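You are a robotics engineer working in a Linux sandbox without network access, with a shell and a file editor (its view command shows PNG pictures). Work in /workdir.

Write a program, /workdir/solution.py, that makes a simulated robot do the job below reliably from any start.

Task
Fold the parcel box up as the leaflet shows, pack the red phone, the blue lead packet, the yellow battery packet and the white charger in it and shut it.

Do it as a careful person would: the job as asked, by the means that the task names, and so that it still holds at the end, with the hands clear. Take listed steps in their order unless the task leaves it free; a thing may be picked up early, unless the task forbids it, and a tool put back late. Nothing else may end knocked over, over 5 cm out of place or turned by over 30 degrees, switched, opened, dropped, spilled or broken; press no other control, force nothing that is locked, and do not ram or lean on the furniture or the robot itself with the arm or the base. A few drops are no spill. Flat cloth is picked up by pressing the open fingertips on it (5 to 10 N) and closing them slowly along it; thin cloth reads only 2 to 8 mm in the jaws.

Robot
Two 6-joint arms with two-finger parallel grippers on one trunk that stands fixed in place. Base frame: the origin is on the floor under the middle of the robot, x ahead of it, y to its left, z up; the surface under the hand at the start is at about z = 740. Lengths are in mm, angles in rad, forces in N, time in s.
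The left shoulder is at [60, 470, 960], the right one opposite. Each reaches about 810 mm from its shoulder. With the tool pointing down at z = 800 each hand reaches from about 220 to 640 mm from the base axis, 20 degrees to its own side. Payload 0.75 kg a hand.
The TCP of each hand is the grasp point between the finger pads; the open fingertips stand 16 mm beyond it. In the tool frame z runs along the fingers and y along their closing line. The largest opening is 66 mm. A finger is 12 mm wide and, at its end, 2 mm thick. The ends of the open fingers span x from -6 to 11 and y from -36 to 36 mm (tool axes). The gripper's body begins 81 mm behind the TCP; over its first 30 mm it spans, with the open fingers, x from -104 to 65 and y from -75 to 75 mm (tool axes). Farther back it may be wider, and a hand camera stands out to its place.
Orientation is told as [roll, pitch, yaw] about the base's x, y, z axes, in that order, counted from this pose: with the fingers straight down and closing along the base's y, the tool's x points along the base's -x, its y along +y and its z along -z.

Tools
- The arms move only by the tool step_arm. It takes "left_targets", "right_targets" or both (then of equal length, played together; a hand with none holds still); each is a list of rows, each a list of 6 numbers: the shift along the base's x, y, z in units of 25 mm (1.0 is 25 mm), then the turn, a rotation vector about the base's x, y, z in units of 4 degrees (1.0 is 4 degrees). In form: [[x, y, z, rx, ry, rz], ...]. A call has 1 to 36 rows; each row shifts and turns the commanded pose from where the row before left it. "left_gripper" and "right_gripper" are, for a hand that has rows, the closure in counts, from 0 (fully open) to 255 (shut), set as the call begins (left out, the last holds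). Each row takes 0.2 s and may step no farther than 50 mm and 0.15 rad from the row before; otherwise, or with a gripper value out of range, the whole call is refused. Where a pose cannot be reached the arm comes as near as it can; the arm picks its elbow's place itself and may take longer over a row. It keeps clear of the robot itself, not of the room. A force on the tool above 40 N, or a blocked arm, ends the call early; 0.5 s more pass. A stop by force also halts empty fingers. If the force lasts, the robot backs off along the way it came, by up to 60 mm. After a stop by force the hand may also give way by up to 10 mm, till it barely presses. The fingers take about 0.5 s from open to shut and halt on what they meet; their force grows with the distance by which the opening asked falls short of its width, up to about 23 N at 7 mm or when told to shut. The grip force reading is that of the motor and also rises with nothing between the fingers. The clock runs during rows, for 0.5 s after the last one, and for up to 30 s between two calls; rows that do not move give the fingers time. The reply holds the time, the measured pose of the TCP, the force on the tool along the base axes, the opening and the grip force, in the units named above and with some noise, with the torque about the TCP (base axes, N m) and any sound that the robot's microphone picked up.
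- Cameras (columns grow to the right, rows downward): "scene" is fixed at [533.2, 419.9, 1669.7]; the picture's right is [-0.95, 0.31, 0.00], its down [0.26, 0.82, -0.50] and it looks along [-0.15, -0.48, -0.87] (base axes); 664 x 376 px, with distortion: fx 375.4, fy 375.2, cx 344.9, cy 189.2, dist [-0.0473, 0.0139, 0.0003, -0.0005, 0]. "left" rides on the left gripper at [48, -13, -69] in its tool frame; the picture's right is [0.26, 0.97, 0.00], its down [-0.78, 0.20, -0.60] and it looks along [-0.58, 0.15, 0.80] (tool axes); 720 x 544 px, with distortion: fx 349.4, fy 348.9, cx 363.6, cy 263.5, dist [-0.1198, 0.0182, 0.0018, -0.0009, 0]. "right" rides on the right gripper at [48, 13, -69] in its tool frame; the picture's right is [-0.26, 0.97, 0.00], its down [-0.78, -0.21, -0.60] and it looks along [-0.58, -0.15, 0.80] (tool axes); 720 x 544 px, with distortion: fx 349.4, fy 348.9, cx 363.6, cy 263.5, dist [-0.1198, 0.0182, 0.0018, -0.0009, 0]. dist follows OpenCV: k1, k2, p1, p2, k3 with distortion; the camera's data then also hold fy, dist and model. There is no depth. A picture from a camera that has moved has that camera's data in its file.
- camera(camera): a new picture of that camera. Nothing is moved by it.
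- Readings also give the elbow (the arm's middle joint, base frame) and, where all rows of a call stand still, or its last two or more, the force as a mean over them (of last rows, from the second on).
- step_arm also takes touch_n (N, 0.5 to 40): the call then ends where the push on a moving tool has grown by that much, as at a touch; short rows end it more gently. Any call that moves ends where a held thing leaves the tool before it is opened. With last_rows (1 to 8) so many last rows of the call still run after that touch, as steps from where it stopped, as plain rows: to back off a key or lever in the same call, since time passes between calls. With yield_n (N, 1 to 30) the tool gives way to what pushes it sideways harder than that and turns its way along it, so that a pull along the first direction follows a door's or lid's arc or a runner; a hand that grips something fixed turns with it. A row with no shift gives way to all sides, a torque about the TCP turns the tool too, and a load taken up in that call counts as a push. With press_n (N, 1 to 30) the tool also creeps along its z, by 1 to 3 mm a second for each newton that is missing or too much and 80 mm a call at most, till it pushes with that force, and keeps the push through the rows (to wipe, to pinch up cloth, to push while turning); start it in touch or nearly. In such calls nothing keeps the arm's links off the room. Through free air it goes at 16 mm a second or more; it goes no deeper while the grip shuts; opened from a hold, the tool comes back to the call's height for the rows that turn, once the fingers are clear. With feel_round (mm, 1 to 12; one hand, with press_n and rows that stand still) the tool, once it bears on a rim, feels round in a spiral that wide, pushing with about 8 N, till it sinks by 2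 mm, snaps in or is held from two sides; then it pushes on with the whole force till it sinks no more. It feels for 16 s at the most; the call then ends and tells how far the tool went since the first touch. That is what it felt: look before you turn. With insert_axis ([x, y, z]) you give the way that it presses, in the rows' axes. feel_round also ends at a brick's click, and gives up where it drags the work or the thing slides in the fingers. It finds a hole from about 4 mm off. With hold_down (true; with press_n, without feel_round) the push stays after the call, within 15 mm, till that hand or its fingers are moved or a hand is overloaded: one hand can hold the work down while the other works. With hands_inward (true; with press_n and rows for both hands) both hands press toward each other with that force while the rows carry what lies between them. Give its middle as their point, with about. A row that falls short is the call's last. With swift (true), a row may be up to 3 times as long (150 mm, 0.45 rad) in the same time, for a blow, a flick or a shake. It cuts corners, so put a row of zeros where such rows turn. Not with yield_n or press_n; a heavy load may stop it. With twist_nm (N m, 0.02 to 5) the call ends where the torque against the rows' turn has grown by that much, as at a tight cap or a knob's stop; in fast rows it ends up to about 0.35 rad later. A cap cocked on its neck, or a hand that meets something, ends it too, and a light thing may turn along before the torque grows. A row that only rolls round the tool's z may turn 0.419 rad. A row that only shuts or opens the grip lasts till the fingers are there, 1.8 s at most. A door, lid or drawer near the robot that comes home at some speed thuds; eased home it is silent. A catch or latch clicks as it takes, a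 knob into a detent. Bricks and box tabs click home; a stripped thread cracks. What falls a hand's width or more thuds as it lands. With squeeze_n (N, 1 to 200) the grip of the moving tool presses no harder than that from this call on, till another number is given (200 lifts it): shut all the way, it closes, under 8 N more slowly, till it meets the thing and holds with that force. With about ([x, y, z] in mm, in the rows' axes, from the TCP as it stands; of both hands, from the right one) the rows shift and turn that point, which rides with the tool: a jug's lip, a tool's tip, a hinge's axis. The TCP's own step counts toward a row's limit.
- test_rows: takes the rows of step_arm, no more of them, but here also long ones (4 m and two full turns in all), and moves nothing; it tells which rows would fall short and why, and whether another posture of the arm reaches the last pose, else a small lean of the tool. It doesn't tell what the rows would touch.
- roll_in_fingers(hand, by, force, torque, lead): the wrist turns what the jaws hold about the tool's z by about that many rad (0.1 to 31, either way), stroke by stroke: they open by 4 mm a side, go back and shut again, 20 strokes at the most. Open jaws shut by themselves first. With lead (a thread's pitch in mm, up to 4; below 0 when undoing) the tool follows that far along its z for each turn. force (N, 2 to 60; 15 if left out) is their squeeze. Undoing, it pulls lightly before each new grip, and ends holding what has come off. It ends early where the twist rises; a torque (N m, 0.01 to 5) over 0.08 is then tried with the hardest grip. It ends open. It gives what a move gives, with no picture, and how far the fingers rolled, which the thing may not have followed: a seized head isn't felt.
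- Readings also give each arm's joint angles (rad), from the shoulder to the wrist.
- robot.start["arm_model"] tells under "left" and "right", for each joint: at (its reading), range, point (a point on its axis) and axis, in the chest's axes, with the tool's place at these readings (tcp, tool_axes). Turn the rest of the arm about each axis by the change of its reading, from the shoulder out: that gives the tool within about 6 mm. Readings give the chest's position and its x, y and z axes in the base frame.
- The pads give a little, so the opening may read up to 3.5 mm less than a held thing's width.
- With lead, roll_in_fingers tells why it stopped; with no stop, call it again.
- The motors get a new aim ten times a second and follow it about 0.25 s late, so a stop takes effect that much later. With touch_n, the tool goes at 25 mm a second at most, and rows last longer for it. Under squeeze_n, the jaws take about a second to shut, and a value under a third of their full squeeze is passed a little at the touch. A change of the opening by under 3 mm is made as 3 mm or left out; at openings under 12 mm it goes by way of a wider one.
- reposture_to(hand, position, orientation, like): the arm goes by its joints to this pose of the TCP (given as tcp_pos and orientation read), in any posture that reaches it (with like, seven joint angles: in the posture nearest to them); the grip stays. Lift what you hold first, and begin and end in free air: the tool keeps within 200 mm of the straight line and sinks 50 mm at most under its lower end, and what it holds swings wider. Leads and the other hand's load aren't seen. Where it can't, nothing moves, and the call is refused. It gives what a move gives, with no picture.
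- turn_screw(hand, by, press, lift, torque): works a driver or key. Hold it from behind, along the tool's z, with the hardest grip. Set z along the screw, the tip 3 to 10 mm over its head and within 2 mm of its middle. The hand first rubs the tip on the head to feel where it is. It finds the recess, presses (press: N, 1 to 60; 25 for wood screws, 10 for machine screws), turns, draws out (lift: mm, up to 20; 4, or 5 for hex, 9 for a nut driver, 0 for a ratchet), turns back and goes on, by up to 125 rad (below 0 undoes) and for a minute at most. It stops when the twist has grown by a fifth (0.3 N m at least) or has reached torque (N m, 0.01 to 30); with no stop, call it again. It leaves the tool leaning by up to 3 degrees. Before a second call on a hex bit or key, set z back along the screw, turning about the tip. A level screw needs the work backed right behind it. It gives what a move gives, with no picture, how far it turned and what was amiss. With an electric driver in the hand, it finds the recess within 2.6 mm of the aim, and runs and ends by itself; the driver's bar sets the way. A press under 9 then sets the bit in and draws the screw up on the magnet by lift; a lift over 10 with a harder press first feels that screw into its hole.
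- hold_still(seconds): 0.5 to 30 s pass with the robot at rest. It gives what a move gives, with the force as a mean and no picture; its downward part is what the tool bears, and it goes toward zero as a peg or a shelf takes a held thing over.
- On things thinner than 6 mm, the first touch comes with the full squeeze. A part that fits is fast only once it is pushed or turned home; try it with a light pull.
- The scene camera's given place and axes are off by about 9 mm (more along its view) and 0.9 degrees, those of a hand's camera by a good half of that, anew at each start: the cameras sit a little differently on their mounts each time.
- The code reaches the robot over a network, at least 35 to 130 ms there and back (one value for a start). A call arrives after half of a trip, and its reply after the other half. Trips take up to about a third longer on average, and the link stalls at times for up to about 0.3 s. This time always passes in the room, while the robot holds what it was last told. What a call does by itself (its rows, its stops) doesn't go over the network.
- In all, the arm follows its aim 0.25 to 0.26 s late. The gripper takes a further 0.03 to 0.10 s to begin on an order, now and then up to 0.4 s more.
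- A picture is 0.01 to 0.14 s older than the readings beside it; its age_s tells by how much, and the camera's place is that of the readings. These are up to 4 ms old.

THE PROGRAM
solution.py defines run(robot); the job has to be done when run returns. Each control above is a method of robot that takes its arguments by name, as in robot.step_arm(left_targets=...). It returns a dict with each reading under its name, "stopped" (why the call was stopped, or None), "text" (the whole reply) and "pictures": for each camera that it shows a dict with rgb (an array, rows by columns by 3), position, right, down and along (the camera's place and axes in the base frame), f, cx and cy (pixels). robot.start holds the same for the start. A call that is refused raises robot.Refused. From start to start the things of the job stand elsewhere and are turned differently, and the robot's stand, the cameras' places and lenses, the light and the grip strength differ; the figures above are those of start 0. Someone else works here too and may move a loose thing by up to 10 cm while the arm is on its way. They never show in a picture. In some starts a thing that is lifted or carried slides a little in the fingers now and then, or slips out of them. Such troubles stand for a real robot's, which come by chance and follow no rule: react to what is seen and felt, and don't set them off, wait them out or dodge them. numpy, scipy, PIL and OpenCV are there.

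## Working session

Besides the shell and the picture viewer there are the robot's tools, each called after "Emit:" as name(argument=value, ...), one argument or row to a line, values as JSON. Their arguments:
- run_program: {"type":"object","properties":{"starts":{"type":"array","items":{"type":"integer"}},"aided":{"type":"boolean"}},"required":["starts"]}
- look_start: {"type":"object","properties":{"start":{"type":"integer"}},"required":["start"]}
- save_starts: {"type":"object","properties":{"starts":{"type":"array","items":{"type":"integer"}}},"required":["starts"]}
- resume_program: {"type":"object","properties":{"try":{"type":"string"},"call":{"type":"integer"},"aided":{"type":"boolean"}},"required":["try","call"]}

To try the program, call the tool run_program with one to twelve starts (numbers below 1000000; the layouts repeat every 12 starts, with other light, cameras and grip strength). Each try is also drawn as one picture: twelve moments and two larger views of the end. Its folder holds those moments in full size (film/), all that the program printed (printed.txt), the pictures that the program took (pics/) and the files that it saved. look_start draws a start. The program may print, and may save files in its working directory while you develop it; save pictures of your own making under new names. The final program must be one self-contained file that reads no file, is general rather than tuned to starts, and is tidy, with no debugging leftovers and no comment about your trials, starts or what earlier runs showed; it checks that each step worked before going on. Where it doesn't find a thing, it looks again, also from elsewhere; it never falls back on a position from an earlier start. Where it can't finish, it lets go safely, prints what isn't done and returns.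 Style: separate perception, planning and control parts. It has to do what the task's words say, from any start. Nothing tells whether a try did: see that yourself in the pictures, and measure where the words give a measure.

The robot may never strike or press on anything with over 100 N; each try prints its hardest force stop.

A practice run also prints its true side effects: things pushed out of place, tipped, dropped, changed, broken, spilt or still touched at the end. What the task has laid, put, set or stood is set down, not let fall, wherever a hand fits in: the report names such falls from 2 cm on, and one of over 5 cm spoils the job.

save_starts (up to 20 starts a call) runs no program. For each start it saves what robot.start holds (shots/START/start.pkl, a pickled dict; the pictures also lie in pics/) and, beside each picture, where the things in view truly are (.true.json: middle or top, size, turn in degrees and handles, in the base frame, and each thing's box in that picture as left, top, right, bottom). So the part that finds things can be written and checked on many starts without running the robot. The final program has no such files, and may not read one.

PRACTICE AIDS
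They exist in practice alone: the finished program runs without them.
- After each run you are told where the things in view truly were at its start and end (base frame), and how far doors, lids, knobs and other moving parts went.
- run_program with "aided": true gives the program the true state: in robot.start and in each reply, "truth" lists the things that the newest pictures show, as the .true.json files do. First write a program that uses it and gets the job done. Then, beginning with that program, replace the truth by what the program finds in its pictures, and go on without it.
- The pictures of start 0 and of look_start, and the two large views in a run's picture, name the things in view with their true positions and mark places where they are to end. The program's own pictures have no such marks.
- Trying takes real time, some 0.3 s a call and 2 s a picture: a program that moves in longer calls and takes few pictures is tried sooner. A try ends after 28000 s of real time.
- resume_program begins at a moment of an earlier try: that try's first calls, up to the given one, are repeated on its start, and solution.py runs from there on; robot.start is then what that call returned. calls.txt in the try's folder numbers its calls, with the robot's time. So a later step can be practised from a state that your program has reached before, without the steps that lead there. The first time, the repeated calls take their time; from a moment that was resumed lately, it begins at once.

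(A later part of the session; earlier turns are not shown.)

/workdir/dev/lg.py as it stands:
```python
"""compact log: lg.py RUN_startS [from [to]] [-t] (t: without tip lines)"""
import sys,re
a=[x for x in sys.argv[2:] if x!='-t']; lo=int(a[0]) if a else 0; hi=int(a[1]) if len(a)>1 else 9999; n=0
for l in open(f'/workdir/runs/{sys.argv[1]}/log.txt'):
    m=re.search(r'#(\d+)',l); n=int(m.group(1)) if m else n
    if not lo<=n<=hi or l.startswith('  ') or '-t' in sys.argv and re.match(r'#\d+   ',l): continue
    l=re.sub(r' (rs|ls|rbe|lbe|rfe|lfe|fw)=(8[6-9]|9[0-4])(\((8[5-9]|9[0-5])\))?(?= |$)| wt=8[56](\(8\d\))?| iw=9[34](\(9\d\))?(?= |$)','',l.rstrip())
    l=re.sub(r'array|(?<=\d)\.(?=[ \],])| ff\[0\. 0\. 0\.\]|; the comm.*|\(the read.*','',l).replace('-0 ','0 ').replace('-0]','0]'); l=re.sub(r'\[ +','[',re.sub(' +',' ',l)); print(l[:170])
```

Emit:
run_program(
  starts=[12,13,14,15,16,17,18,19,20,21,22,23],
  aided=true,
)

```text
start 12: the program ran to its end; ended at 1408 s after 577 calls; force stops 0; side effects: none; picture: runs/072_start12/film.png
truly, at the start (base frame, mm): parcel box middle [303.0, -151.0, 741.0], turned 115.0 degrees; red phone middle [639.0, 120.0, 748.0], turned 115.0 degrees; parcel box inside top [302.0, -152.0, 743.0], turned 115.0 degrees; blue lead packet middle [553.0, 205.0, 750.0], turned 30.0 degrees; yellow battery packet middle [612.0, -126.0, 748.0], turned -28.0 degrees; white charger middle [531.0, 45.0, 752.0], turned -153.0 degrees; parcel box left side middle [358.0, -268.0, 741.0], turned to 0.0 degrees (shut 90.0, open 0.0); parcel box left front ear middle [455.0, -223.0, 741.0], turned to -0.0 degrees (shut 90.0, open 0.0); parcel box right front ear middle [346.0, 11.0, 741.0], turned to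 -0.0 degrees (shut 90.0, open 0.0); parcel box front wall middle [402.0, -105.0, 741.0], turned to -0.0 degrees (shut 90.0, open 0.0); parcel box wall top middle [430.0, -92.0, 741.0], turned to -0.0 degrees (shut 90.0, open 0.0); parcel box left back ear middle [261.0, -314.0, 741.0], turned to 0.0 degrees (shut 90.0, open 0.0); parcel box inner wall middle [458.0, -79.0, 741.0], turned to -0.0 degrees (shut 90.0, open 0.0); parcel box back wall middle [204.0, -198.0, 741.0], turned to -0.0 degrees (shut 90.0, open 0.0); parcel box right side middle [249.0, -35.0, 741.0], turned to 0.0 degrees (shut 90.0, open 0.0); parcel box right back ear middle [151.0, -80.0, 741.0], turned to 0.0 degrees (shut 90.0, open 0.0)
truly, at the end (base frame, mm): parcel box middle [423.0, 48.0, 741.0], turned 171.0 degrees; parcel box inside top [423.0, 47.0, 743.0], turned 171.0 degrees; box leaflet middle [605.0, -436.0, 873.0], turned -131.0 degrees
truly, parts that move: parcel box left side turns from 90 (shut) to 0 (open) degrees: 0 at the start, 0 to 153.9 on the way, 89.7 at the end; parcel box left front ear turns from 90 (shut) to 0 (open) degrees: -0 at the start, -55.4 to 156.4 on the way, 89.6 at the end; parcel box right front ear turns from 90 (shut) to 0 (open) degrees: -0 at the start, -60.9 to 156.6 on the way, 89.6 at the end; parcel box front wall turns from 90 (shut) to 0 (open) degrees: -0 at the start, -0.2 to 90.6 on the way, 89.5 at the end; parcel box wall top turns from 90 (shut) to 0 (open) degrees: -0 at the start, -0 to 84 on the way, 83.2 at the end; parcel box left back ear turns from 90 (shut) to 0 (open) degrees: 0 at the start, -55.3 to 155.1 on the way, 89.5 at the end; parcel box inner wall turns from 90 (shut) to 0 (open) degrees: -0 at the start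, -4.8 to 154.6 on the way, 96 at the end; parcel box back wall turns from 90 (shut) to 0 (open) degrees: -0 at the start, -1 to 90.5 on the way, 87.9 at the end
Trying again: the red phone has been moved.
Trying again: no hand can take the red phone.
DONE

start 13: the program ran to its end; ended at 1108 s after 459 calls; force stops 0; side effects: none; picture: runs/072_start13/film.png
truly, at the start (base frame, mm): parcel box middle [444.0, -53.0, 741.0], turned -171.0 degrees; red phone middle [352.0, 239.0, 748.0], turned -94.0 degrees; parcel box inside top [444.0, -55.0, 743.0], turned -171.0 degrees; blue lead packet middle [389.0, 374.0, 750.0], turned 129.0 degrees; yellow battery packet middle [508.0, 243.0, 748.0], turned 152.0 degrees; white charger middle [536.0, 360.0, 752.0], turned 126.0 degrees; parcel box right side middle [316.0, -74.0, 741.0], turned to 0.0 degrees (shut 90.0, open 0.0); parcel box right front ear middle [299.0, 32.0, 741.0], turned to -0.0 degrees (shut 90.0, open 0.0); parcel box front wall middle [426.0, 54.0, 741.0], turned to -0.0 degrees (shut 90.0, open 0.0); parcel box right back ear middle [334.0, -181.0, 741.0], turned to 0.0 degrees (shut 90.0, open 0.0); parcel box wall top middle [421.0, 85.0, 741.0], turned to -0.0 degrees (shut 90.0, open 0.0); parcel box inner wall middle [416.0, 115.0, 741.0], turned to -0.0 degrees (shut 90.0, open 0.0); parcel box back wall middle [462.0, -161.0, 741.0], turned to -0.0 degrees (shut 90.0, open 0.0); parcel box right lid wing middle [362.0, -286.0, 741.0], turned to 0.0 degrees (shut 90.0, open 0.0); parcel box left side middle [571.0, -32.0, 741.0], turned to 0.0 degrees (shut 90.0, open 0.0); parcel box left front ear middle [554.0, 74.0, 741.0], turned to -0.0 degrees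 (shut 90.0, open 0.0)
truly, at the end (base frame, mm): parcel box middle [390.0, 58.0, 741.0], turned -178.0 degrees; parcel box inside top [390.0, 56.0, 743.0], turned -178.0 degrees; parcel box wall top middle [387.0, 136.0, 797.0], turned to 82.3 degrees (shut 90.0, open 0.0)
truly, parts that move: parcel box right side turns from 90 (shut) to 0 (open) degrees: 0 at the start, 0 to 151.3 on the way, 89.5 at the end; parcel box right front ear turns from 90 (shut) to 0 (open) degrees: -0 at the start, -46 to 157.3 on the way, 89.6 at the end; parcel box front wall turns from 90 (shut) to 0 (open) degrees: -0 at the start, -0.2 to 90.6 on the way, 89.5 at the end; parcel box right back ear turns from 90 (shut) to 0 (open) degrees: 0 at the start, -45.9 to 156.9 on the way, 89.5 at the end; parcel box wall top turns from 90 (shut) to 0 (open) degrees: -0 at the start, -0.1 to 83.5 on the way, 82.3 at the end; parcel box inner wall turns from 90 (shut) to 0 (open) degrees: -0 at the start, -3.1 to 154.6 on the way, 96.9 at the end; parcel box back wall turns from 90 (shut) to 0 (open) degrees: -0 at the start, -0.8 to 90.5 on the way, 87.9 at the end; parcel box right lid wing turns from 90 (shut) to 0 (open) degrees: 0 at the start, 0 to 172 on the way, 99.9 at the end
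DONE

start 14: the program ran to its end; ended at 1254 s after 520 calls; force stops 1, the hardest at 40 N; side effects: none; picture: runs/072_start14/film.png
truly, at the start (base frame, mm): parcel box middle [350.0, -34.0, 741.0], turned 162.0 degrees; red phone middle [313.0, 240.0, 748.0], turned -107.0 degrees; parcel box inside top [350.0, -36.0, 743.0], turned 162.0 degrees; blue lead packet middle [403.0, 370.0, 750.0], turned -160.0 degrees; yellow battery packet middle [568.0, 298.0, 748.0], turned 94.0 degrees; white charger middle [436.0, 222.0, 752.0], turned -42.0 degrees; parcel box right side middle [227.0, 5.0, 741.0], turned to -0.0 degrees (shut 90.0, open 0.0); parcel box right front ear middle [259.0, 107.0, 741.0], turned to -0.0 degrees (shut 90.0, open 0.0); parcel box front wall middle [383.0, 70.0, 741.0], turned to -0.0 degrees (shut 90.0, open 0.0); parcel box wall top middle [392.0, 99.0, 741.0], turned to -0.0 degrees (shut 90.0, open 0.0); parcel box right back ear middle [195.0, -98.0, 741.0], turned to 0.0 degrees (shut 90.0, open 0.0); parcel box back wall middle [317.0, -138.0, 741.0], turned to -0.0 degrees (shut 90.0, open 0.0); parcel box inner wall middle [401.0, 128.0, 741.0], turned to -0.0 degrees (shut 90.0, open 0.0); parcel box left side middle [473.0, -73.0, 741.0], turned to 0.0 degrees (shut 90.0, open 0.0); parcel box left front ear middle [505.0, 29.0, 741.0], turned to -0.0 degrees (shut 90.0, open 0.0); parcel box left back ear middle [441.0, -176.0, 741.0], turned to 0.0 degrees (shut 90.0, open 0.0)
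truly, at the end (base frame, mm): parcel box middle [391.0, 82.0, 741.0], turned 178.0 degrees; parcel box inside top [391.0, 80.0, 743.0], turned 178.0 degrees; parcel box wall top middle [394.0, 160.0, 797.0], turned to 82.0 degrees (shut 90.0, open 0.0); parcel box front wall middle [394.0, 164.0, 769.0], turned to 89.5 degrees (shut 90.0, open 0.0)
truly, parts that move: parcel box right side turns from 90 (shut) to 0 (open) degrees: -0 at the start, -0 to 150.3 on the way, 88.8 at the end; parcel box right front ear turns from 90 (shut) to 0 (open) degrees: -0 at the start, -42 to 155.6 on the way, 89.6 at the end; parcel box front wall turns from 90 (shut) to 0 (open) degrees: -0 at the start, -0.2 to 90.6 on the way, 89.5 at the end; parcel box wall top turns from 90 (shut) to 0 (open) degrees: -0 at the start, -0 to 82.8 on the way, 82 at the end; parcel box right back ear turns from 90 (shut) to 0 (open) degrees: 0 at the start, -42 to 156.1 on the way, 89.5 at the end; parcel box back wall turns from 90 (shut) to 0 (open) degrees: -0 at the start, -0.8 to 90.5 on the way, 87.9 at the end; parcel box inner wall turns from 90 (shut) to 0 (open) degrees: -0 at the start, -4.6 to 154.6 on the way, 97.2 at the end; parcel box left side turns from 90 (shut) to 0 (open) degrees: 0 at the start, 0 to 155.5 on the way, 89.7 at the end
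Trying again: the fingers missed the yellow battery packet.
Trying again: the yellow battery packet has been moved.
DONE

start 15: the program ran to its end; ended at 1184 s after 482 calls; force stops 0; side effects: none; picture: runs/072_start15/film.png
truly, at the start (base frame, mm): parcel box middle [401.0, -126.0, 741.0], turned -155.0 degrees; red phone middle [287.0, 128.0, 748.0], turned -112.0 degrees; parcel box inside top [402.0, -128.0, 743.0], turned -155.0 degrees; blue lead packet middle [357.0, 233.0, 750.0], turned -67.0 degrees; yellow battery packet middle [460.0, 168.0, 748.0], turned -28.0 degrees; white charger middle [515.0, 287.0, 752.0], turned -12.0 degrees; parcel box front wall middle [354.0, -27.0, 741.0], turned to -0.0 degrees (shut 90.0, open 0.0); parcel box wall top middle [341.0, 1.0, 741.0], turned to -0.0 degrees (shut 90.0, open 0.0); parcel box right front ear middle [239.0, -84.0, 741.0], turned to -0.0 degrees (shut 90.0, open 0.0); parcel box right side middle [284.0, -181.0, 741.0], turned to 0.0 degrees (shut 90.0, open 0.0); parcel box inner wall middle [328.0, 28.0, 741.0], turned to -0.0 degrees (shut 90.0, open 0.0); parcel box left front ear middle [472.0, 26.0, 741.0], turned to -0.0 degrees (shut 90.0, open 0.0); parcel box back wall middle [448.0, -225.0, 741.0], turned to -0.0 degrees (shut 90.0, open 0.0); parcel box left side middle [518.0, -71.0, 741.0], turned to 0.0 degrees (shut 90.0, open 0.0); parcel box right back ear middle [330.0, -278.0, 741.0], turned to 0.0 degrees (shut 90.0, open 0.0); parcel box left back ear middle [564.0, -168.0, 741.0], turned to 0.0 degrees (shut 90.0, open 0.0)
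truly, at the end (base frame, mm): parcel box inside top [398.0, 53.0, 743.0], turned -176.0 degrees; parcel box wall top middle [393.0, 133.0, 797.0], turned to 80.9 degrees (shut 90.0, open 0.0)
truly, parts that move: parcel box front wall turns from 90 (shut) to 0 (open) degrees: -0 at the start, -0.2 to 90.5 on the way, 89.6 at the end; parcel box wall top turns from 90 (shut) to 0 (open) degrees: -0 at the start, -0 to 81.8 on the way, 80.9 at the end; parcel box right front ear turns from 90 (shut) to 0 (open) degrees: -0 at the start, -41.3 to 156.3 on the way, 89.6 at the end; parcel box right side turns from 90 (shut) to 0 (open) degrees: 0 at the start, 0 to 150.1 on the way, 88.8 at the end; parcel box inner wall turns from 90 (shut) to 0 (open) degrees: -0 at the start, -3.2 to 154.6 on the way, 98.3 at the end; parcel box left front ear turns from 90 (shut) to 0 (open) degrees: -0 at the start, -68.1 to 156.1 on the way, 89.6 at the end; parcel box back wall turns from 90 (shut) to 0 (open) degrees: -0 at the start, -1.2 to 90.5 on the way, 87.8 at the end; parcel box left side turns from 90 (shut) to 0 (open) degrees: 0 at the start, 0 to 158.2 on the way, 89.7 at the end
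Trying again: the fingers missed the blue lead packet.
Trying again: the blue lead packet has been moved.
DONE

start 16: the program ran to its end; ended at 1177 s after 475 calls; force stops 1, the hardest at 46 N; side effects: none; picture: runs/072_start16/film.png
truly, at the start (base frame, mm): parcel box middle [411.0, -31.0, 741.0], turned 153.0 degrees; red phone middle [316.0, 262.0, 748.0], turned -175.0 degrees; parcel box inside top [410.0, -33.0, 743.0], turned 153.0 degrees; blue lead packet middle [455.0, 350.0, 750.0], turned -151.0 degrees; yellow battery packet middle [593.0, 163.0, 748.0], turned -94.0 degrees; white charger middle [544.0, 335.0, 752.0], turned 88.0 degrees; parcel box right side middle [296.0, 27.0, 741.0], turned to 0.0 degrees (shut 90.0, open 0.0); parcel box back wall middle [362.0, -128.0, 741.0], turned to -0.0 degrees (shut 90.0, open 0.0); parcel box right back ear middle [247.0, -69.0, 741.0], turned to 0.0 degrees (shut 90.0, open 0.0); parcel box front wall middle [460.0, 66.0, 741.0], turned to -0.0 degrees (shut 90.0, open 0.0); parcel box right front ear middle [345.0, 123.0, 741.0], turned to -0.0 degrees (shut 90.0, open 0.0); parcel box wall top middle [474.0, 94.0, 741.0], turned to -0.0 degrees (shut 90.0, open 0.0); parcel box left side middle [526.0, -89.0, 741.0], turned to 0.0 degrees (shut 90.0, open 0.0); parcel box lid middle [315.0, -221.0, 741.0], turned to -0.0 degrees (shut 90.0, open 0.0); parcel box left back ear middle [477.0, -185.0, 741.0], turned to 0.0 degrees (shut 90.0, open 0.0); parcel box right lid wing middle [208.0, -171.0, 741.0], turned to 0.0 degrees (shut 90.0, open 0.0)
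truly, at the end (base frame, mm): parcel box middle [410.0, 68.0, 741.0], turned 173.0 degrees; parcel box inside top [410.0, 67.0, 743.0], turned 173.0 degrees; parcel box wall top middle [419.0, 146.0, 797.0], turned to 81.7 degrees (shut 90.0, open 0.0)
truly, parts that move: parcel box right side turns from 90 (shut) to 0 (open) degrees: 0 at the start, 0 to 153.5 on the way, 89.6 at the end; parcel box back wall turns from 90 (shut) to 0 (open) degrees: -0 at the start, -1 to 90.5 on the way, 88.2 at the end; parcel box right back ear turns from 90 (shut) to 0 (open) degrees: 0 at the start, -53.8 to 157.1 on the way, 89.5 at the end; parcel box front wall turns from 90 (shut) to 0 (open) degrees: -0 at the start, -0.2 to 90.6 on the way, 89.5 at the end; parcel box right front ear turns from 90 (shut) to 0 (open) degrees: -0 at the start, -53.8 to 156.8 on the way, 89.6 at the end; parcel box wall top turns from 90 (shut) to 0 (open) degrees: -0 at the start, -0.3 to 82.6 on the way, 81.7 at the end; parcel box left side turns from 90 (shut) to 0 (open) degrees: 0 at the start, 0 to 155.3 on the way, 89.7 at the end; parcel box lid turns from 90 (shut) to 0 (open) degrees: -0 at the start, -0.2 to 94.2 on the way, 94.2 at the end
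Trying again: stopped in row 2 (right hand): the force on the tool passed its limit at 46 N.
DONE

start 17: the program ran to its end; ended at 1192 s after 494 calls; force stops 2, the hardest at 40 N; side effects: none; picture: runs/072_start17/film.png
truly, at the start (base frame, mm): parcel box middle [348.0, -112.0, 741.0], turned -169.0 degrees; red phone middle [316.0, 163.0, 748.0], turned -101.0 degrees; parcel box inside top [348.0, -114.0, 743.0], turned -169.0 degrees; blue lead packet middle [278.0, 288.0, 750.0], turned 45.0 degrees; yellow battery packet middle [455.0, 115.0, 748.0], turned 37.0 degrees; white charger middle [397.0, 389.0, 752.0], turned -83.0 degrees; parcel box front wall middle [327.0, -5.0, 741.0], turned to -0.0 degrees (shut 90.0, open 0.0); parcel box right front ear middle [201.0, -31.0, 741.0], turned to -0.0 degrees (shut 90.0, open 0.0); parcel box wall top middle [321.0, 25.0, 741.0], turned to -0.0 degrees (shut 90.0, open 0.0); parcel box right side middle [221.0, -137.0, 741.0], turned to 0.0 degrees (shut 90.0, open 0.0); parcel box inner wall middle [315.0, 55.0, 741.0], turned to -0.0 degrees (shut 90.0, open 0.0); parcel box back wall middle [368.0, -219.0, 741.0], turned to -0.0 degrees (shut 90.0, open 0.0); parcel box right back ear middle [241.0, -242.0, 741.0], turned to 0.0 degrees (shut 90.0, open 0.0); parcel box left front ear middle [454.0, 18.0, 741.0], turned to -0.0 degrees (shut 90.0, open 0.0); parcel box left side middle [475.0, -88.0, 741.0], turned to 0.0 degrees (shut 90.0, open 0.0); parcel box left back ear middle [495.0, -193.0, 741.0], turned to 0.0 degrees (shut 90.0, open 0.0)
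truly, at the end (base frame, mm): parcel box middle [389.0, 63.0, 741.0], turned -176.0 degrees; parcel box wall top middle [384.0, 141.0, 797.0], turned to 87.3 degrees (shut 90.0, open 0.0)
truly, parts that move: parcel box front wall turns from 90 (shut) to 0 (open) degrees: -0 at the start, -0.2 to 90.6 on the way, 89.5 at the end; parcel box right front ear turns from 90 (shut) to 0 (open) degrees: -0 at the start, -48.3 to 156 on the way, 89.6 at the end; parcel box wall top turns from 90 (shut) to 0 (open) degrees: -0 at the start, -0.1 to 88.5 on the way, 87.3 at the end; parcel box right side turns from 90 (shut) to 0 (open) degrees: 0 at the start, 0 to 151.9 on the way, 90 at the end; parcel box inner wall turns from 90 (shut) to 0 (open) degrees: -0 at the start, -4.9 to 154.6 on the way, 91.9 at the end; parcel box back wall turns from 90 (shut) to 0 (open) degrees: -0 at the start, -1.3 to 90.5 on the way, 87.9 at the end; parcel box right back ear turns from 90 (shut) to 0 (open) degrees: 0 at the start, -48.2 to 156.4 on the way, 89.5 at the end; parcel box left front ear turns from 90 (shut) to 0 (open) degrees: -0 at the start, -70 to 155.4 on the way, 89.6 at the end
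Trying again: stopped in row 5 (right hand): the force on the tool passed its limit at 40 N.
DONE

start 18: the program ran to its end; ended at 1145 s after 467 calls; force stops 0; side effects: none; picture: runs/072_start18/film.png
truly, at the start (base frame, mm): parcel box middle [346.0, -171.0, 741.0], turned -177.0 degrees; red phone middle [323.0, 135.0, 748.0], turned -68.0 degrees; parcel box inside top [346.0, -172.0, 743.0], turned -177.0 degrees; blue lead packet middle [306.0, 265.0, 750.0], turned 157.0 degrees; yellow battery packet middle [513.0, 137.0, 748.0], turned -102.0 degrees; white charger middle [434.0, 358.0, 752.0], turned -176.0 degrees; parcel box front wall middle [341.0, -61.0, 741.0], turned to -0.0 degrees (shut 90.0, open 0.0); parcel box wall top middle [339.0, -31.0, 741.0], turned to -0.0 degrees (shut 90.0, open 0.0); parcel box inner wall middle [338.0, 0.0, 741.0], turned to -0.0 degrees (shut 90.0, open 0.0); parcel box left front ear middle [470.0, -57.0, 741.0], turned to -0.0 degrees (shut 90.0, open 0.0); parcel box right front ear middle [212.0, -69.0, 741.0], turned to -0.0 degrees (shut 90.0, open 0.0); parcel box left side middle [475.0, -164.0, 741.0], turned to 0.0 degrees (shut 90.0, open 0.0); parcel box right side middle [217.0, -177.0, 741.0], turned to 0.0 degrees (shut 90.0, open 0.0); parcel box back wall middle [351.0, -280.0, 741.0], turned to -0.0 degrees (shut 90.0, open 0.0); parcel box left back ear middle [480.0, -272.0, 741.0], turned to 0.0 degrees (shut 90.0, open 0.0); parcel box right back ear middle [222.0, -284.0, 741.0], turned to 0.0 degrees (shut 90.0, open 0.0)
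truly, at the end (base frame, mm): parcel box middle [401.0, 65.0, 741.0], turned 176.0 degrees; parcel box inside top [401.0, 63.0, 743.0], turned 176.0 degrees; parcel box wall top middle [406.0, 143.0, 797.0], turned to 81.7 degrees (shut 90.0, open 0.0)
truly, parts that move: parcel box front wall turns from 90 (shut) to 0 (open) degrees: -0 at the start, -0.2 to 90.6 on the way, 89.5 at the end; parcel box wall top turns from 90 (shut) to 0 (open) degrees: -0 at the start, -0 to 82.8 on the way, 81.7 at the end; parcel box inner wall turns from 90 (shut) to 0 (open) degrees: -0 at the start, -5.9 to 154.6 on the way, 97.5 at the end; parcel box left front ear turns from 90 (shut) to 0 (open) degrees: -0 at the start, -66.9 to 157 on the way, 89.6 at the end; parcel box right front ear turns from 90 (shut) to 0 (open) degrees: -0 at the start, -45.3 to 155.3 on the way, 89.6 at the end; parcel box left side turns from 90 (shut) to 0 (open) degrees: 0 at the start, 0 to 157.4 on the way, 89.7 at the end; parcel box right side turns from 90 (shut) to 0 (open) degrees: 0 at the start, 0 to 151.1 on the way, 89.1 at the end; parcel box back wall turns from 90 (shut) to 0 (open) degrees: -0 at the start, -0.9 to 90.5 on the way, 87.9 at the end
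DONE

start 19: the program ran to its end; ended at 1057 s after 438 calls; force stops 0; side effects: none; picture: runs/072_start19/film.png
truly, at the start (base frame, mm): parcel box middle [374.0, -12.0, 741.0], turned -173.0 degrees; red phone middle [289.0, 370.0, 748.0], turned -99.0 degrees; parcel box inside top [375.0, -14.0, 743.0], turned -173.0 degrees; blue lead packet middle [414.0, 263.0, 750.0], turned 144.0 degrees; yellow battery packet middle [570.0, 366.0, 748.0], turned 21.0 degrees; white charger middle [302.0, 276.0, 752.0], turned 53.0 degrees; parcel box right side middle [246.0, -28.0, 741.0], turned to 0.0 degrees (shut 90.0, open 0.0); parcel box right front ear middle [233.0, 79.0, 741.0], turned to -0.0 degrees (shut 90.0, open 0.0); parcel box right back ear middle [259.0, -135.0, 741.0], turned to 0.0 degrees (shut 90.0, open 0.0); parcel box front wall middle [361.0, 96.0, 741.0], turned to -0.0 degrees (shut 90.0, open 0.0); parcel box back wall middle [388.0, -121.0, 741.0], turned to -0.0 degrees (shut 90.0, open 0.0); parcel box wall top middle [358.0, 127.0, 741.0], turned to -0.0 degrees (shut 90.0, open 0.0); parcel box inner wall middle [354.0, 157.0, 741.0], turned to -0.0 degrees (shut 90.0, open 0.0); parcel box left side middle [503.0, 3.0, 741.0], turned to 0.0 degrees (shut 90.0, open 0.0); parcel box right lid wing middle [283.0, -242.0, 741.0], turned to 0.0 degrees (shut 90.0, open 0.0); parcel box left front ear middle [490.0, 110.0, 741.0], turned to -0.0 degrees (shut 90.0, open 0.0)
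truly, at the end (base frame, mm): parcel box middle [373.0, 68.0, 741.0], turned 179.0 degrees; parcel box inside top [373.0, 67.0, 743.0], turned 179.0 degrees; parcel box wall top middle [375.0, 147.0, 797.0], turned to 85.8 degrees (shut 90.0, open 0.0)
truly, parts that move: parcel box right side turns from 90 (shut) to 0 (open) degrees: 0 at the start, 0 to 150.7 on the way, 89.7 at the end; parcel box right front ear turns from 90 (shut) to 0 (open) degrees: -0 at the start, -43.9 to 155.8 on the way, 89.6 at the end; parcel box right back ear turns from 90 (shut) to 0 (open) degrees: 0 at the start, -43.9 to 156 on the way, 89.5 at the end; parcel box front wall turns from 90 (shut) to 0 (open) degrees: -0 at the start, -0.2 to 90.6 on the way, 89.5 at the end; parcel box back wall turns from 90 (shut) to 0 (open) degrees: -0 at the start, -0.9 to 90.5 on the way, 87.9 at the end; parcel box wall top turns from 90 (shut) to 0 (open) degrees: -0 at the start, -0 to 86.8 on the way, 85.8 at the end; parcel box inner wall turns from 90 (shut) to 0 (open) degrees: -0 at the start, -6.9 to 154.6 on the way, 93.4 at the end; parcel box left side turns from 90 (shut) to 0 (open) degrees: 0 at the start, 0 to 158.8 on the way, 89.7 at the end
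DONE

start 20: the program ran to its end; ended at 901 s after 386 calls; force stops 1, the hardest at 40 N; side effects: none; picture: runs/072_start20/film.png
truly, at the start (base frame, mm): parcel box middle [379.0, -165.0, 741.0], turned 166.0 degrees; red phone middle [420.0, 102.0, 748.0], turned -102.0 degrees; parcel box inside top [379.0, -166.0, 743.0], turned 166.0 degrees; blue lead packet middle [426.0, 279.0, 750.0], turned 21.0 degrees; yellow battery packet middle [565.0, 122.0, 748.0], turned -43.0 degrees; white charger middle [275.0, 238.0, 752.0], turned -142.0 degrees; parcel box right front ear middle [279.0, -30.0, 741.0], turned to -0.0 degrees (shut 90.0, open 0.0); parcel box right side middle [254.0, -134.0, 741.0], turned to 0.0 degrees (shut 90.0, open 0.0); parcel box front wall middle [405.0, -59.0, 741.0], turned to -0.0 degrees (shut 90.0, open 0.0); parcel box wall top middle [412.0, -29.0, 741.0], turned to -0.0 degrees (shut 90.0, open 0.0); parcel box inner wall middle [419.0, 1.0, 741.0], turned to -0.0 degrees (shut 90.0, open 0.0); parcel box right back ear middle [229.0, -239.0, 741.0], turned to 0.0 degrees (shut 90.0, open 0.0); parcel box back wall middle [354.0, -271.0, 741.0], turned to -0.0 degrees (shut 90.0, open 0.0); parcel box left front ear middle [530.0, -90.0, 741.0], turned to -0.0 degrees (shut 90.0, open 0.0); parcel box left side middle [505.0, -195.0, 741.0], turned to 0.0 degrees (shut 90.0, open 0.0); parcel box right lid wing middle [214.0, -348.0, 741.0], turned to 0.0 degrees (shut 90.0, open 0.0)
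truly, at the end (base frame, mm): parcel box middle [437.0, -14.0, 741.0], turned 176.0 degrees; red phone middle [536.0, 380.0, 748.0], turned -120.0 degrees; parcel box inside top [437.0, -16.0, 743.0], turned 176.0 degrees; blue lead packet middle [395.0, 398.0, 750.0], turned -1.0 degrees; yellow battery packet middle [295.0, 402.0, 748.0], turned 0.0 degrees; white charger middle [658.0, 299.0, 752.0], turned 60.0 degrees; parcel box lid flap middle [417.0, -326.0, 742.0], turned to 0.4 degrees (shut 90.0, open 0.0); parcel box right lid wing middle [305.0, -223.0, 742.0], turned to 0.6 degrees (shut 90.0, open 0.0)
truly, parts that move: parcel box right front ear turns from 90 (shut) to 0 (open) degrees: -0 at the start, -55.3 to 156 on the way, 89.4 at the end; parcel box right side turns from 90 (shut) to 0 (open) degrees: 0 at the start, 0 to 153.8 on the way, 78.1 at the end; parcel box front wall turns from 90 (shut) to 0 (open) degrees: -0 at the start, -0.2 to 97.7 on the way, 54.4 at the end; parcel box wall top turns from 90 (shut) to 0 (open) degrees: -0 at the start, -0.1 to 13.3 on the way, 3.2 at the end; parcel box inner wall turns from 90 (shut) to 0 (open) degrees: -0 at the start, -0 to 147.2 on the way, 43.9 at the end; parcel box right back ear turns from 90 (shut) to 0 (open) degrees: 0 at the start, -55.3 to 156.2 on the way, 75 at the end; parcel box back wall turns from 90 (shut) to 0 (open) degrees: -0 at the start, -1.2 to 0.8 on the way, 0.2 at the end; parcel box left front ear turns from 90 (shut) to 0 (open) degrees: -0 at the start, -68.1 to 158.1 on the way, 90.4 at the end
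Trying again: the fingers missed the blue lead packet.
Trying again: the blue lead packet has been moved.
Trying again: stopped in row 11 (left hand): the force on the tool passed its limit at 40 N.
Trying again: the left arm is held up.
Trying again: the left arm is held up.
Trying again: the left arm is held up.
Trying again: the left arm is held up.
Trying again: the left arm is held up.
FAILED in 9 Trouble('could not lock the front wall')

start 21: the program ran to its end; ended at 1145 s after 457 calls; force stops 1, the hardest at 40 N; side effects: none; picture: runs/072_start21/film.png
truly, at the start (base frame, mm): parcel box middle [432.0, -58.0, 741.0], turned 178.0 degrees; red phone middle [352.0, 243.0, 748.0], turned -120.0 degrees; parcel box inside top [432.0, -59.0, 743.0], turned 178.0 degrees; blue lead packet middle [475.0, 364.0, 750.0], turned 57.0 degrees; yellow battery packet middle [589.0, 261.0, 748.0], turned 152.0 degrees; white charger middle [463.0, 276.0, 752.0], turned 46.0 degrees; parcel box right front ear middle [307.0, 55.0, 741.0], turned to -0.0 degrees (shut 90.0, open 0.0); parcel box right side middle [303.0, -53.0, 741.0], turned to 0.0 degrees (shut 90.0, open 0.0); parcel box front wall middle [436.0, 51.0, 741.0], turned to -0.0 degrees (shut 90.0, open 0.0); parcel box wall top middle [437.0, 82.0, 741.0], turned to -0.0 degrees (shut 90.0, open 0.0); parcel box right back ear middle [298.0, -160.0, 741.0], turned to 0.0 degrees (shut 90.0, open 0.0); parcel box inner wall middle [438.0, 113.0, 741.0], turned to -0.0 degrees (shut 90.0, open 0.0); parcel box back wall middle [427.0, -167.0, 741.0], turned to -0.0 degrees (shut 90.0, open 0.0); parcel box left front ear middle [565.0, 45.0, 741.0], turned to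 -0.0 degrees (shut 90.0, open 0.0); parcel box right lid wing middle [305.0, -270.0, 741.0], turned to 0.0 degrees (shut 90.0, open 0.0); parcel box left side middle [561.0, -63.0, 741.0], turned to 0.0 degrees (shut 90.0, open 0.0)
truly, at the end (base frame, mm): parcel box middle [415.0, 55.0, 741.0], turned 175.0 degrees; parcel box inside top [414.0, 53.0, 743.0], turned 175.0 degrees; parcel box wall top middle [422.0, 133.0, 797.0], turned to 83.2 degrees (shut 90.0, open 0.0)
truly, parts that move: parcel box right front ear turns from 90 (shut) to 0 (open) degrees: -0 at the start, -53.7 to 154.9 on the way, 89.6 at the end; parcel box right side turns from 90 (shut) to 0 (open) degrees: 0 at the start, 0 to 153.5 on the way, 90.3 at the end; parcel box front wall turns from 90 (shut) to 0 (open) degrees: -0 at the start, -0.2 to 90.6 on the way, 89.5 at the end; parcel box wall top turns from 90 (shut) to 0 (open) degrees: -0 at the start, -0 to 85.4 on the way, 83.2 at the end; parcel box right back ear turns from 90 (shut) to 0 (open) degrees: 0 at the start, -53.7 to 156.2 on the way, 89.5 at the end; parcel box inner wall turns from 90 (shut) to 0 (open) degrees: -0 at the start, -5.8 to 154.6 on the way, 96 at the end; parcel box back wall turns from 90 (shut) to 0 (open) degrees: -0 at the start, -1 to 90.5 on the way, 87.9 at the end; parcel box left front ear turns from 90 (shut) to 0 (open) degrees: -0 at the start, -68.1 to 155.9 on the way, 89.6 at the end
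Trying again: stopped in row 2 (left hand): the force on the tool passed its limit at 40 N.
DONE

start 22: the program ran to its end; ended at 1193 s after 494 calls; force stops 1, the hardest at 40 N; side effects: none; picture: runs/072_start22/film.png
truly, at the start (base frame, mm): parcel box middle [449.0, -156.0, 741.0], turned -150.0 degrees; red phone middle [376.0, 125.0, 748.0], turned -96.0 degrees; parcel box inside top [450.0, -157.0, 743.0], turned -150.0 degrees; blue lead packet middle [429.0, 242.0, 750.0], turned -59.0 degrees; yellow battery packet middle [541.0, 215.0, 748.0], turned 153.0 degrees; white charger middle [325.0, 251.0, 752.0], turned -58.0 degrees; parcel box right front ear middle [283.0, -126.0, 741.0], turned to -0.0 degrees (shut 90.0, open 0.0); parcel box inner wall middle [364.0, -8.0, 741.0], turned to -0.0 degrees (shut 90.0, open 0.0); parcel box wall top middle [379.0, -34.0, 741.0], turned to -0.0 degrees (shut 90.0, open 0.0); parcel box front wall middle [394.0, -61.0, 741.0], turned to -0.0 degrees (shut 90.0, open 0.0); parcel box right side middle [337.0, -220.0, 741.0], turned to 0.0 degrees (shut 90.0, open 0.0); parcel box left front ear middle [507.0, 2.0, 741.0], turned to -0.0 degrees (shut 90.0, open 0.0); parcel box right back ear middle [390.0, -313.0, 741.0], turned to 0.0 degrees (shut 90.0, open 0.0); parcel box left side middle [561.0, -91.0, 741.0], turned to 0.0 degrees (shut 90.0, open 0.0); parcel box back wall middle [503.0, -250.0, 741.0], turned to -0.0 degrees (shut 90.0, open 0.0)
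truly, at the end (base frame, mm): parcel box middle [379.0, 57.0, 741.0], turned -170.0 degrees; parcel box inside top [379.0, 56.0, 743.0], turned -170.0 degrees; parcel box wall top middle [365.0, 135.0, 797.0], turned to 80.7 degrees (shut 90.0, open 0.0)
truly, parts that move: parcel box right front ear turns from 90 (shut) to 0 (open) degrees: -0 at the start, -42.1 to 156.7 on the way, 89.6 at the end; parcel box inner wall turns from 90 (shut) to 0 (open) degrees: -0 at the start, -4.6 to 154.6 on the way, 98.5 at the end; parcel box wall top turns from 90 (shut) to 0 (open) degrees: -0 at the start, -0.1 to 81.6 on the way, 80.7 at the end; parcel box front wall turns from 90 (shut) to 0 (open) degrees: -0 at the start, -0.2 to 90.6 on the way, 89.6 at the end; parcel box right side turns from 90 (shut) to 0 (open) degrees: 0 at the start, 0 to 150.1 on the way, 89.4 at the end; parcel box left front ear turns from 90 (shut) to 0 (open) degrees: -0 at the start, -67.6 to 154.4 on the way, 89.6 at the end; parcel box right back ear turns from 90 (shut) to 0 (open) degrees: 0 at the start, -42.1 to 155.7 on the way, 89.5 at the end; parcel box left side turns from 90 (shut) to 0 (open) degrees: 0 at the start, 0 to 157.3 on the way, 89.7 at the end
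Trying again: the fingers missed the yellow battery packet.
Trying again: the yellow battery packet has been moved.
DONE

start 23: the program ran to its end; ended at 1157 s after 468 calls; force stops 0; side effects: none; picture: runs/072_start23/film.png
truly, at the start (base frame, mm): parcel box middle [430.0, -116.0, 741.0], turned 178.0 degrees; red phone middle [404.0, 221.0, 748.0], turned 88.0 degrees; parcel box inside top [430.0, -118.0, 743.0], turned 178.0 degrees; blue lead packet middle [608.0, 268.0, 750.0], turned 153.0 degrees; yellow battery packet middle [577.0, 161.0, 748.0], turned 170.0 degrees; white charger middle [546.0, 387.0, 752.0], turned -101.0 degrees; parcel box right front ear middle [305.0, -4.0, 741.0], turned to -0.0 degrees (shut 90.0, open 0.0); parcel box right side middle [301.0, -111.0, 741.0], turned to 0.0 degrees (shut 90.0, open 0.0); parcel box front wall middle [434.0, -7.0, 741.0], turned to -0.0 degrees (shut 90.0, open 0.0); parcel box wall top middle [436.0, 24.0, 741.0], turned to -0.0 degrees (shut 90.0, open 0.0); parcel box inner wall middle [437.0, 54.0, 741.0], turned to -0.0 degrees (shut 90.0, open 0.0); parcel box right back ear middle [298.0, -219.0, 741.0], turned to 0.0 degrees (shut 90.0, open 0.0); parcel box back wall middle [427.0, -225.0, 741.0], turned to -0.0 degrees (shut 90.0, open 0.0); parcel box left front ear middle [563.0, -13.0, 741.0], turned to -0.0 degrees (shut 90.0, open 0.0); parcel box left side middle [560.0, -121.0, 741.0], turned to 0.0 degrees (shut 90.0, open 0.0); parcel box right lid wing middle [305.0, -328.0, 741.0], turned to 0.0 degrees (shut 90.0, open 0.0)
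truly, at the end (base frame, mm): parcel box middle [400.0, 60.0, 741.0], turned 177.0 degrees; parcel box inside top [400.0, 58.0, 743.0], turned 177.0 degrees; parcel box wall top middle [404.0, 139.0, 797.0], turned to 85.3 degrees (shut 90.0, open 0.0)
truly, parts that move: parcel box right front ear turns from 90 (shut) to 0 (open) degrees: -0 at the start, -46.2 to 154.9 on the way, 89.6 at the end; parcel box right side turns from 90 (shut) to 0 (open) degrees: 0 at the start, 0 to 151.4 on the way, 89.9 at the end; parcel box front wall turns from 90 (shut) to 0 (open) degrees: -0 at the start, -0.2 to 90.6 on the way, 89.5 at the end; parcel box wall top turns from 90 (shut) to 0 (open) degrees: -0 at the start, -0 to 86.5 on the way, 85.3 at the end; parcel box inner wall turns from 90 (shut) to 0 (open) degrees: -0 at the start, -0 to 150.8 on the way, 93.9 at the end; parcel box right back ear turns from 90 (shut) to 0 (open) degrees: 0 at the start, -46.1 to 156.3 on the way, 89.5 at the end; parcel box back wall turns from 90 (shut) to 0 (open) degrees: -0 at the start, -1.1 to 90.5 on the way, 87.9 at the end; parcel box left front ear turns from 90 (shut) to 0 (open) degrees: -0 at the start, -64.1 to 157 on the way, 89.6 at the end
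DONE
```

```bash
cd /workdir; python dev/lg.py 072_start20 | awk '/== 7/,0' | cut -c1-170 | head -120
```

```text
== 7 crease the inner wall #254 t822
#255 r [2 146 84] e[1 -1 0] F[-8 -5 -3] w66 g0
#257 look r ok d[5 0 0]
#258 r [1 29 15] e[1 0 0] F[5 6 4] w12 g0
#259 r [1 29 8] e[1 -1 1] F[-4 -2 23] ff[0 0 -19] w12 g0
#259 hold [('right', 'base', 0, 36, -90, 33, 0)] [432 -17 180]
#261 look l ok d[5 0 0]
#262 l [3 -169 8] e[0 -1 -1] F[-2 1 2] w66 g0
#263 l [4 -169 2] e[1 0 1] F[1 -2 20] ff[0 0 -20] w66 g0
#264 l [5 -166 3] e[2 -1 1] F[9 -14 27] ff[0 4 -22] w59 g16
#265 l [4 -163 17] e[1 -3 1] F[12 -18 26] ff[0 3 -18] w55 g18
#266 l [4 -168 9] e[1 -4 1] F[-5 4 3] ff[0 0 -4] w53 g5
#267 l [2 -168 46] e[-1 1 0] F[2 0 -5] w66 g0
#268 look l ok d[5 -1 0] iw=12(9)
#270 look l ok d[5 -1 0] iw=12(9)
#271 l [3 -172 13] e[0 0 0] F[-1 2 3] w66 g0
#272 l [-1 -120 36] e[-4 -5 0] F[8 -12 3] w66 g0
#273 l [1 -138 37] e[-2 -3 -1] F[-8 7 -4] w22 g1
#274 ! stopped in row 11 (left hand): the force on the tool passed its limit at 40 N 
#274 l [0 -108 17] e[-3 -9 11] F[1 0 8] ff[0 0 -16] w24 g5
#274 TROUBLE stopped in row 11 (left hand): the force on the tool passed its limit at 40 N
#275 l [1 -116 102] e[2 -2 -5] F[1 0 -5] w66 g0
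#276 r [1 80 79] e[1 0 -4] F[-9 -7 -5] w66 g0
#277 look l ok d[-1 -3 -1] wt=3(0) iw=77 rs=78(89) rbe=80(92) ls=73(93) lbe=84(89)
== 8 raise the front wall #277 t878
#280 look r ok d[-2 -3 -1] wt=3(-0) iw=77 rs=78(88) rbe=80(92) ls=73(93) lbe=84(89)
#281 r [1 15 15] e[1 1 0] F[-2 0 3] w12 g0
#282 r [2 14 7] e[2 1 0] F[-4 -3 21] ff[0 0 -19] w12 g0
#282 hold [('right', 'base', 0, 20, -90, 33, 0)] [429 -23 178]
#284 look l ok d[0 -4 -1] wt=3(0) iw=77 rs=78(84) rbe=80(92) ls=73(93) lbe=84(89)
#285 l [3 -146 38] e[0 1 -1] F[-1 1 3] w66 g0
#286 l [3 -146 37] e[0 -3 -2] F[9 -9 2] w2 g23
#287 l [2 -88 97] e[-1 0 -1] F[5 -9 1] ff[0 3 0] w2 g23
#288 l [2 -122 84] e[-1 -2 0] F[-8 7 0] w2 g22
#289 l [4 -99 133] e[1 -2 -3] F[-2 3 -5] w66 g0
#290 look l ok d[1 -1 0] fw=46(42) wt=2 iw=37(44) rs=78(83) rbe=80(92) ls=73(94) lbe=84(90)
== 9 lock the front wall #290 t913
#291 r [6 64 83] e[1 -1 0] F[-8 -6 -4] w12 g0
#293 look r ok d[2 -2 0] fw=46(43) wt=2 iw=37(44) rs=78(83) rbe=80(84) ls=73(94) lbe=84(89)
#294 r [-1 71 15] e[-1 2 0] F[7 6 3] w12 g0
#295 r [-2 71 7] e[-2 1 0] F[-3 0 23] ff[0 0 -19] w12 g0
#295 hold [('right', 'base', 0, 76, -90, 33, 0)] [435 -20 179]
#297 look l ok d[6 -2 0] fw=46 wt=2 iw=37(42) rs=78(82) rbe=80(84) ls=73(92) lbe=84(89)
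#298 l [-14 -171 71] e[1 -1 0] F[-2 1 2] w43 g0
#299 l [-16 -68 61] e[-1 7 11] F[5 -3 10] w44 g2
#300 l [-16 -62 60] e[-1 4 11] F[11 -14 14] ff[0 3 -2] w37 g5
#301 l [-17 -62 58] e[-2 7 18] F[1 -5 24] ff[0 3 -2] w37 g13
#302 l [-17 -62 58] e[-2 9 25] F[15 -18 21] ff[0 3 -2] w35 g19
#304 l [-20 -67 63] e[-5 7 37] F[1 -4 0] ff[0 3 -2] w20 g7
#304 TROUBLE the left arm is held up
#305 l [-16 -74 149] e[-1 0 0] F[-1 0 -5] w66 g0
#306 r [5 117 82] e[1 -1 -1] F[-8 -5 -4] w66 g0
#307 look l BAD d[7 -3 1] fw=53(45?) wt=3(-0?) iw=44(42?) rbe=78(84) lbe=83(89)
#309 look l ok d[4 -3 0] iw=44 rs=77 rbe=78(83) ls=73(90) lbe=83(89)
#311 look r ok d[4 -1 0] fw=53(42) iw=44 rs=77 rbe=78 ls=73(90) lbe=83(88)
#312 r [-1 70 15] e[-1 1 0] F[6 5 3] w12 g0
#313 r [0 70 7] e[0 0 0] F[-4 -3 22] ff[0 0 -19] w12 g0
#313 hold [('right', 'base', 0, 76, -90, 33, 0)] [436 -18 178]
#315 look l ok d[5 -3 0] fw=53(42) wt=3(57) iw=44 rs=77 rbe=78 ls=73(89) lbe=83(88)
#316 l [-22 -67 59] e[-7 -3 7] F[9 -12 9] w42 g0
#317 l [-22 -64 59] e[-7 3 10] F[-7 1 15] ff[0 3 -2] w36 g3
#318 l [-22 -64 58] e[-7 4 18] F[-4 -3 22] ff[0 3 -2] w36 g11
#319 l [-22 -64 58] e[-7 7 25] F[12 -15 21] ff[0 3 -2] w34 g19
#321 l [-26 -68 64] e[-11 7 38] F[-6 3 -1] ff[0 3 -2] w18 g1
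#321 TROUBLE the left arm is held up
#322 l [-20 -76 148] e[-1 1 -1] F[0 0 -4] w66 g0
#323 r [2 116 82] e[1 0 0] F[-6 -5 -5] w66 g0
#324 look l ok d[8 0 -1] fw=54(32) wt=3(66) iw=44(54) rbe=78 lbe=84
#327 look r ok d[5 -1 0] fw=54(34) iw=44(53) rs=78 rbe=78 ls=73(79) lbe=84
#328 r [2 70 12] e[2 1 -3] F[1 2 2] w12 g0
#329 r [1 69 7] e[1 0 0] F[1 4 26] ff[0 0 -19] w12 g0
#329 hold [('right', 'base', 0, 76, -90, 33, 0)] [435 -18 178]
#331 look l ok d[5 -6 0] fw=54(39) wt=3(61) iw=44(53) rs=78 rbe=78 ls=73(78) lbe=84
#332 l [-21 -66 58] e[-6 -3 6] F[8 -11 8] w43 g0
#333 l [-21 -65 59] e[-6 1 10] F[-7 -3 17] ff[0 3 -2] w39 g8
#334 l [-21 -66 58] e[-6 2 18] F[0 -7 22] ff[0 3 -2] w37 g14
#335 l [-21 -66 58] e[-6 5 25] F[14 -18 22] ff[0 3 -2] w36 g21
#337 l [-26 -70 62] e[-11 4 36] F[-8 6 -1] ff[0 3 -2] w18 g3
#337 TROUBLE the left arm is held up
#338 l [-18 -80 148] e[0 -1 0] F[0 0 -4] w66 g0
#339 r [1 113 82] e[0 -1 0] F[-7 -5 -5] w66 g0
#340 look l ok d[4 -1 0] fw=54(40) wt=3(61?) iw=44(53?) rbe=75(79) lbe=84
#341 look l ok d[4 -1 0] fw=54(40) wt=3(61?) iw=44(53?) rbe=75(79) lbe=84
#343 look l ok d[3 -1 0] wt=3(61?) iw=44(53?) rs=78 rbe=75(79) ls=75 lbe=84
#345 look l ok d[3 -2 0] wt=3(61?) iw=44(53?) rs=78 rbe=75 ls=75 lbe=84
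#347 look l ok d[4 -2 0] rs=78 rbe=75 ls=75 lbe=84
#349 look l ok d[4 -3 0] wt=3(16) iw=44(34) rs=78 rbe=75 ls=75 lbe=84
#351 look r ok d[4 -2 0] fw=54(51) iw=44(34) rs=78 rbe=75 ls=75 lbe=84
#352 r [0 69 15] e[0 0 0] F[5 5 4] w12 g0
#353 r [0 70 7] e[0 1 0] F[-3 0 23] ff[0 0 -19] w12 g0
#353 hold [('right', 'base', 0, 76, -90, 33, 0)] [439 -17 177]
#355 look l ok d[4 -1 0] fw=54 wt=3(16) iw=44(33) rs=78 rbe=75 ls=75 lbe=84
#356 l [-15 -154 81] e[0 -1 -1] F[-2 2 3] w44 g0
#357 l [-16 -67 60] e[-1 7 11] F[0 1 10] w44 g2
#358 l [-16 -63 60] e[-1 3 11] F[12 -14 14] ff[0 3 -2] w37 g4
#359 l [-17 -63 58] e[-2 5 18] F[3 -7 26] ff[0 3 -2] w36 g12
#360 l [-17 -63 59] e[-2 8 26] F[18 -19 23] ff[0 3 -2] w35 g20
#362 l [-20 -68 64] e[-5 7 38] F[0 -3 -1] ff[0 3 -2] w19 g3
#362 TROUBLE the left arm is held up
#363 l [-15 -76 149] e[0 -1 0] F[0 0 -4] w66 g0
#364 r [-1 119 81] e[-1 0 -1] F[-7 -6 -4] w66 g0
#365 look l ok d[4 -1 0] fw=54 wt=3(16?) iw=44(33?) rbe=75 lbe=85
#366 look l ok d[4 -1 0] fw=54 wt=3(10) iw=44(37) rbe=75 lbe=85
#369 look r ok d[5 -1 0] fw=54 iw=44(37) rs=79 rbe=75 ls=74 lbe=85
#370 r [2 69 14] e[2 0 -1] F[5 3 4] w12 g0
#371 r [1 69 7] e[1 -1 0] F[0 -1 22] ff[0 0 -19] w12 g0
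#371 hold [('right', 'base', 0, 76, -90, 33, 0)] [441 -16 177]
#373 look l ok d[4 0 0] fw=54 wt=3(10) iw=44(37) rs=79 rbe=75 ls=74 lbe=85
#374 l [-15 -151 82] e[0 0 -1] F[-1 1 4] w43 g0
#375 l [-17 -68 61] e[-1 7 12] F[6 -4 9] w44 g2
#376 l [-17 -62 60] e[-1 5 11] F[9 -11 11] ff[0 3 -2] w37 g4
#377 l [-17 -62 59] e[-2 6 19] F[2 -6 21] ff[0 3 -2] w36 g11
#378 l [-17 -62 59] e[-2 9 26] F[15 -16 22] ff[0 3 -2] w34 g19
#380 l [-20 -67 63] e[-5 8 37] F[1 -4 -2] ff[0 3 -2] w20 g5
#380 TROUBLE the left arm is held up
#381 l [-16 -76 150] e[-1 -1 1] F[1 0 -4] w66 g0
#382 r [0 120 83] e[0 1 1] F[-7 -5 -4] w66 g0
#383 look l ok d[4 -2 0] fw=54 wt=3(10?) iw=44(37?) rbe=75 lbe=85
#384 look l ok d[4 -2 0] fw=54 wt=3(6) iw=44(41) rbe=75 lbe=85
FAILED Traceback (most recent call last):
```

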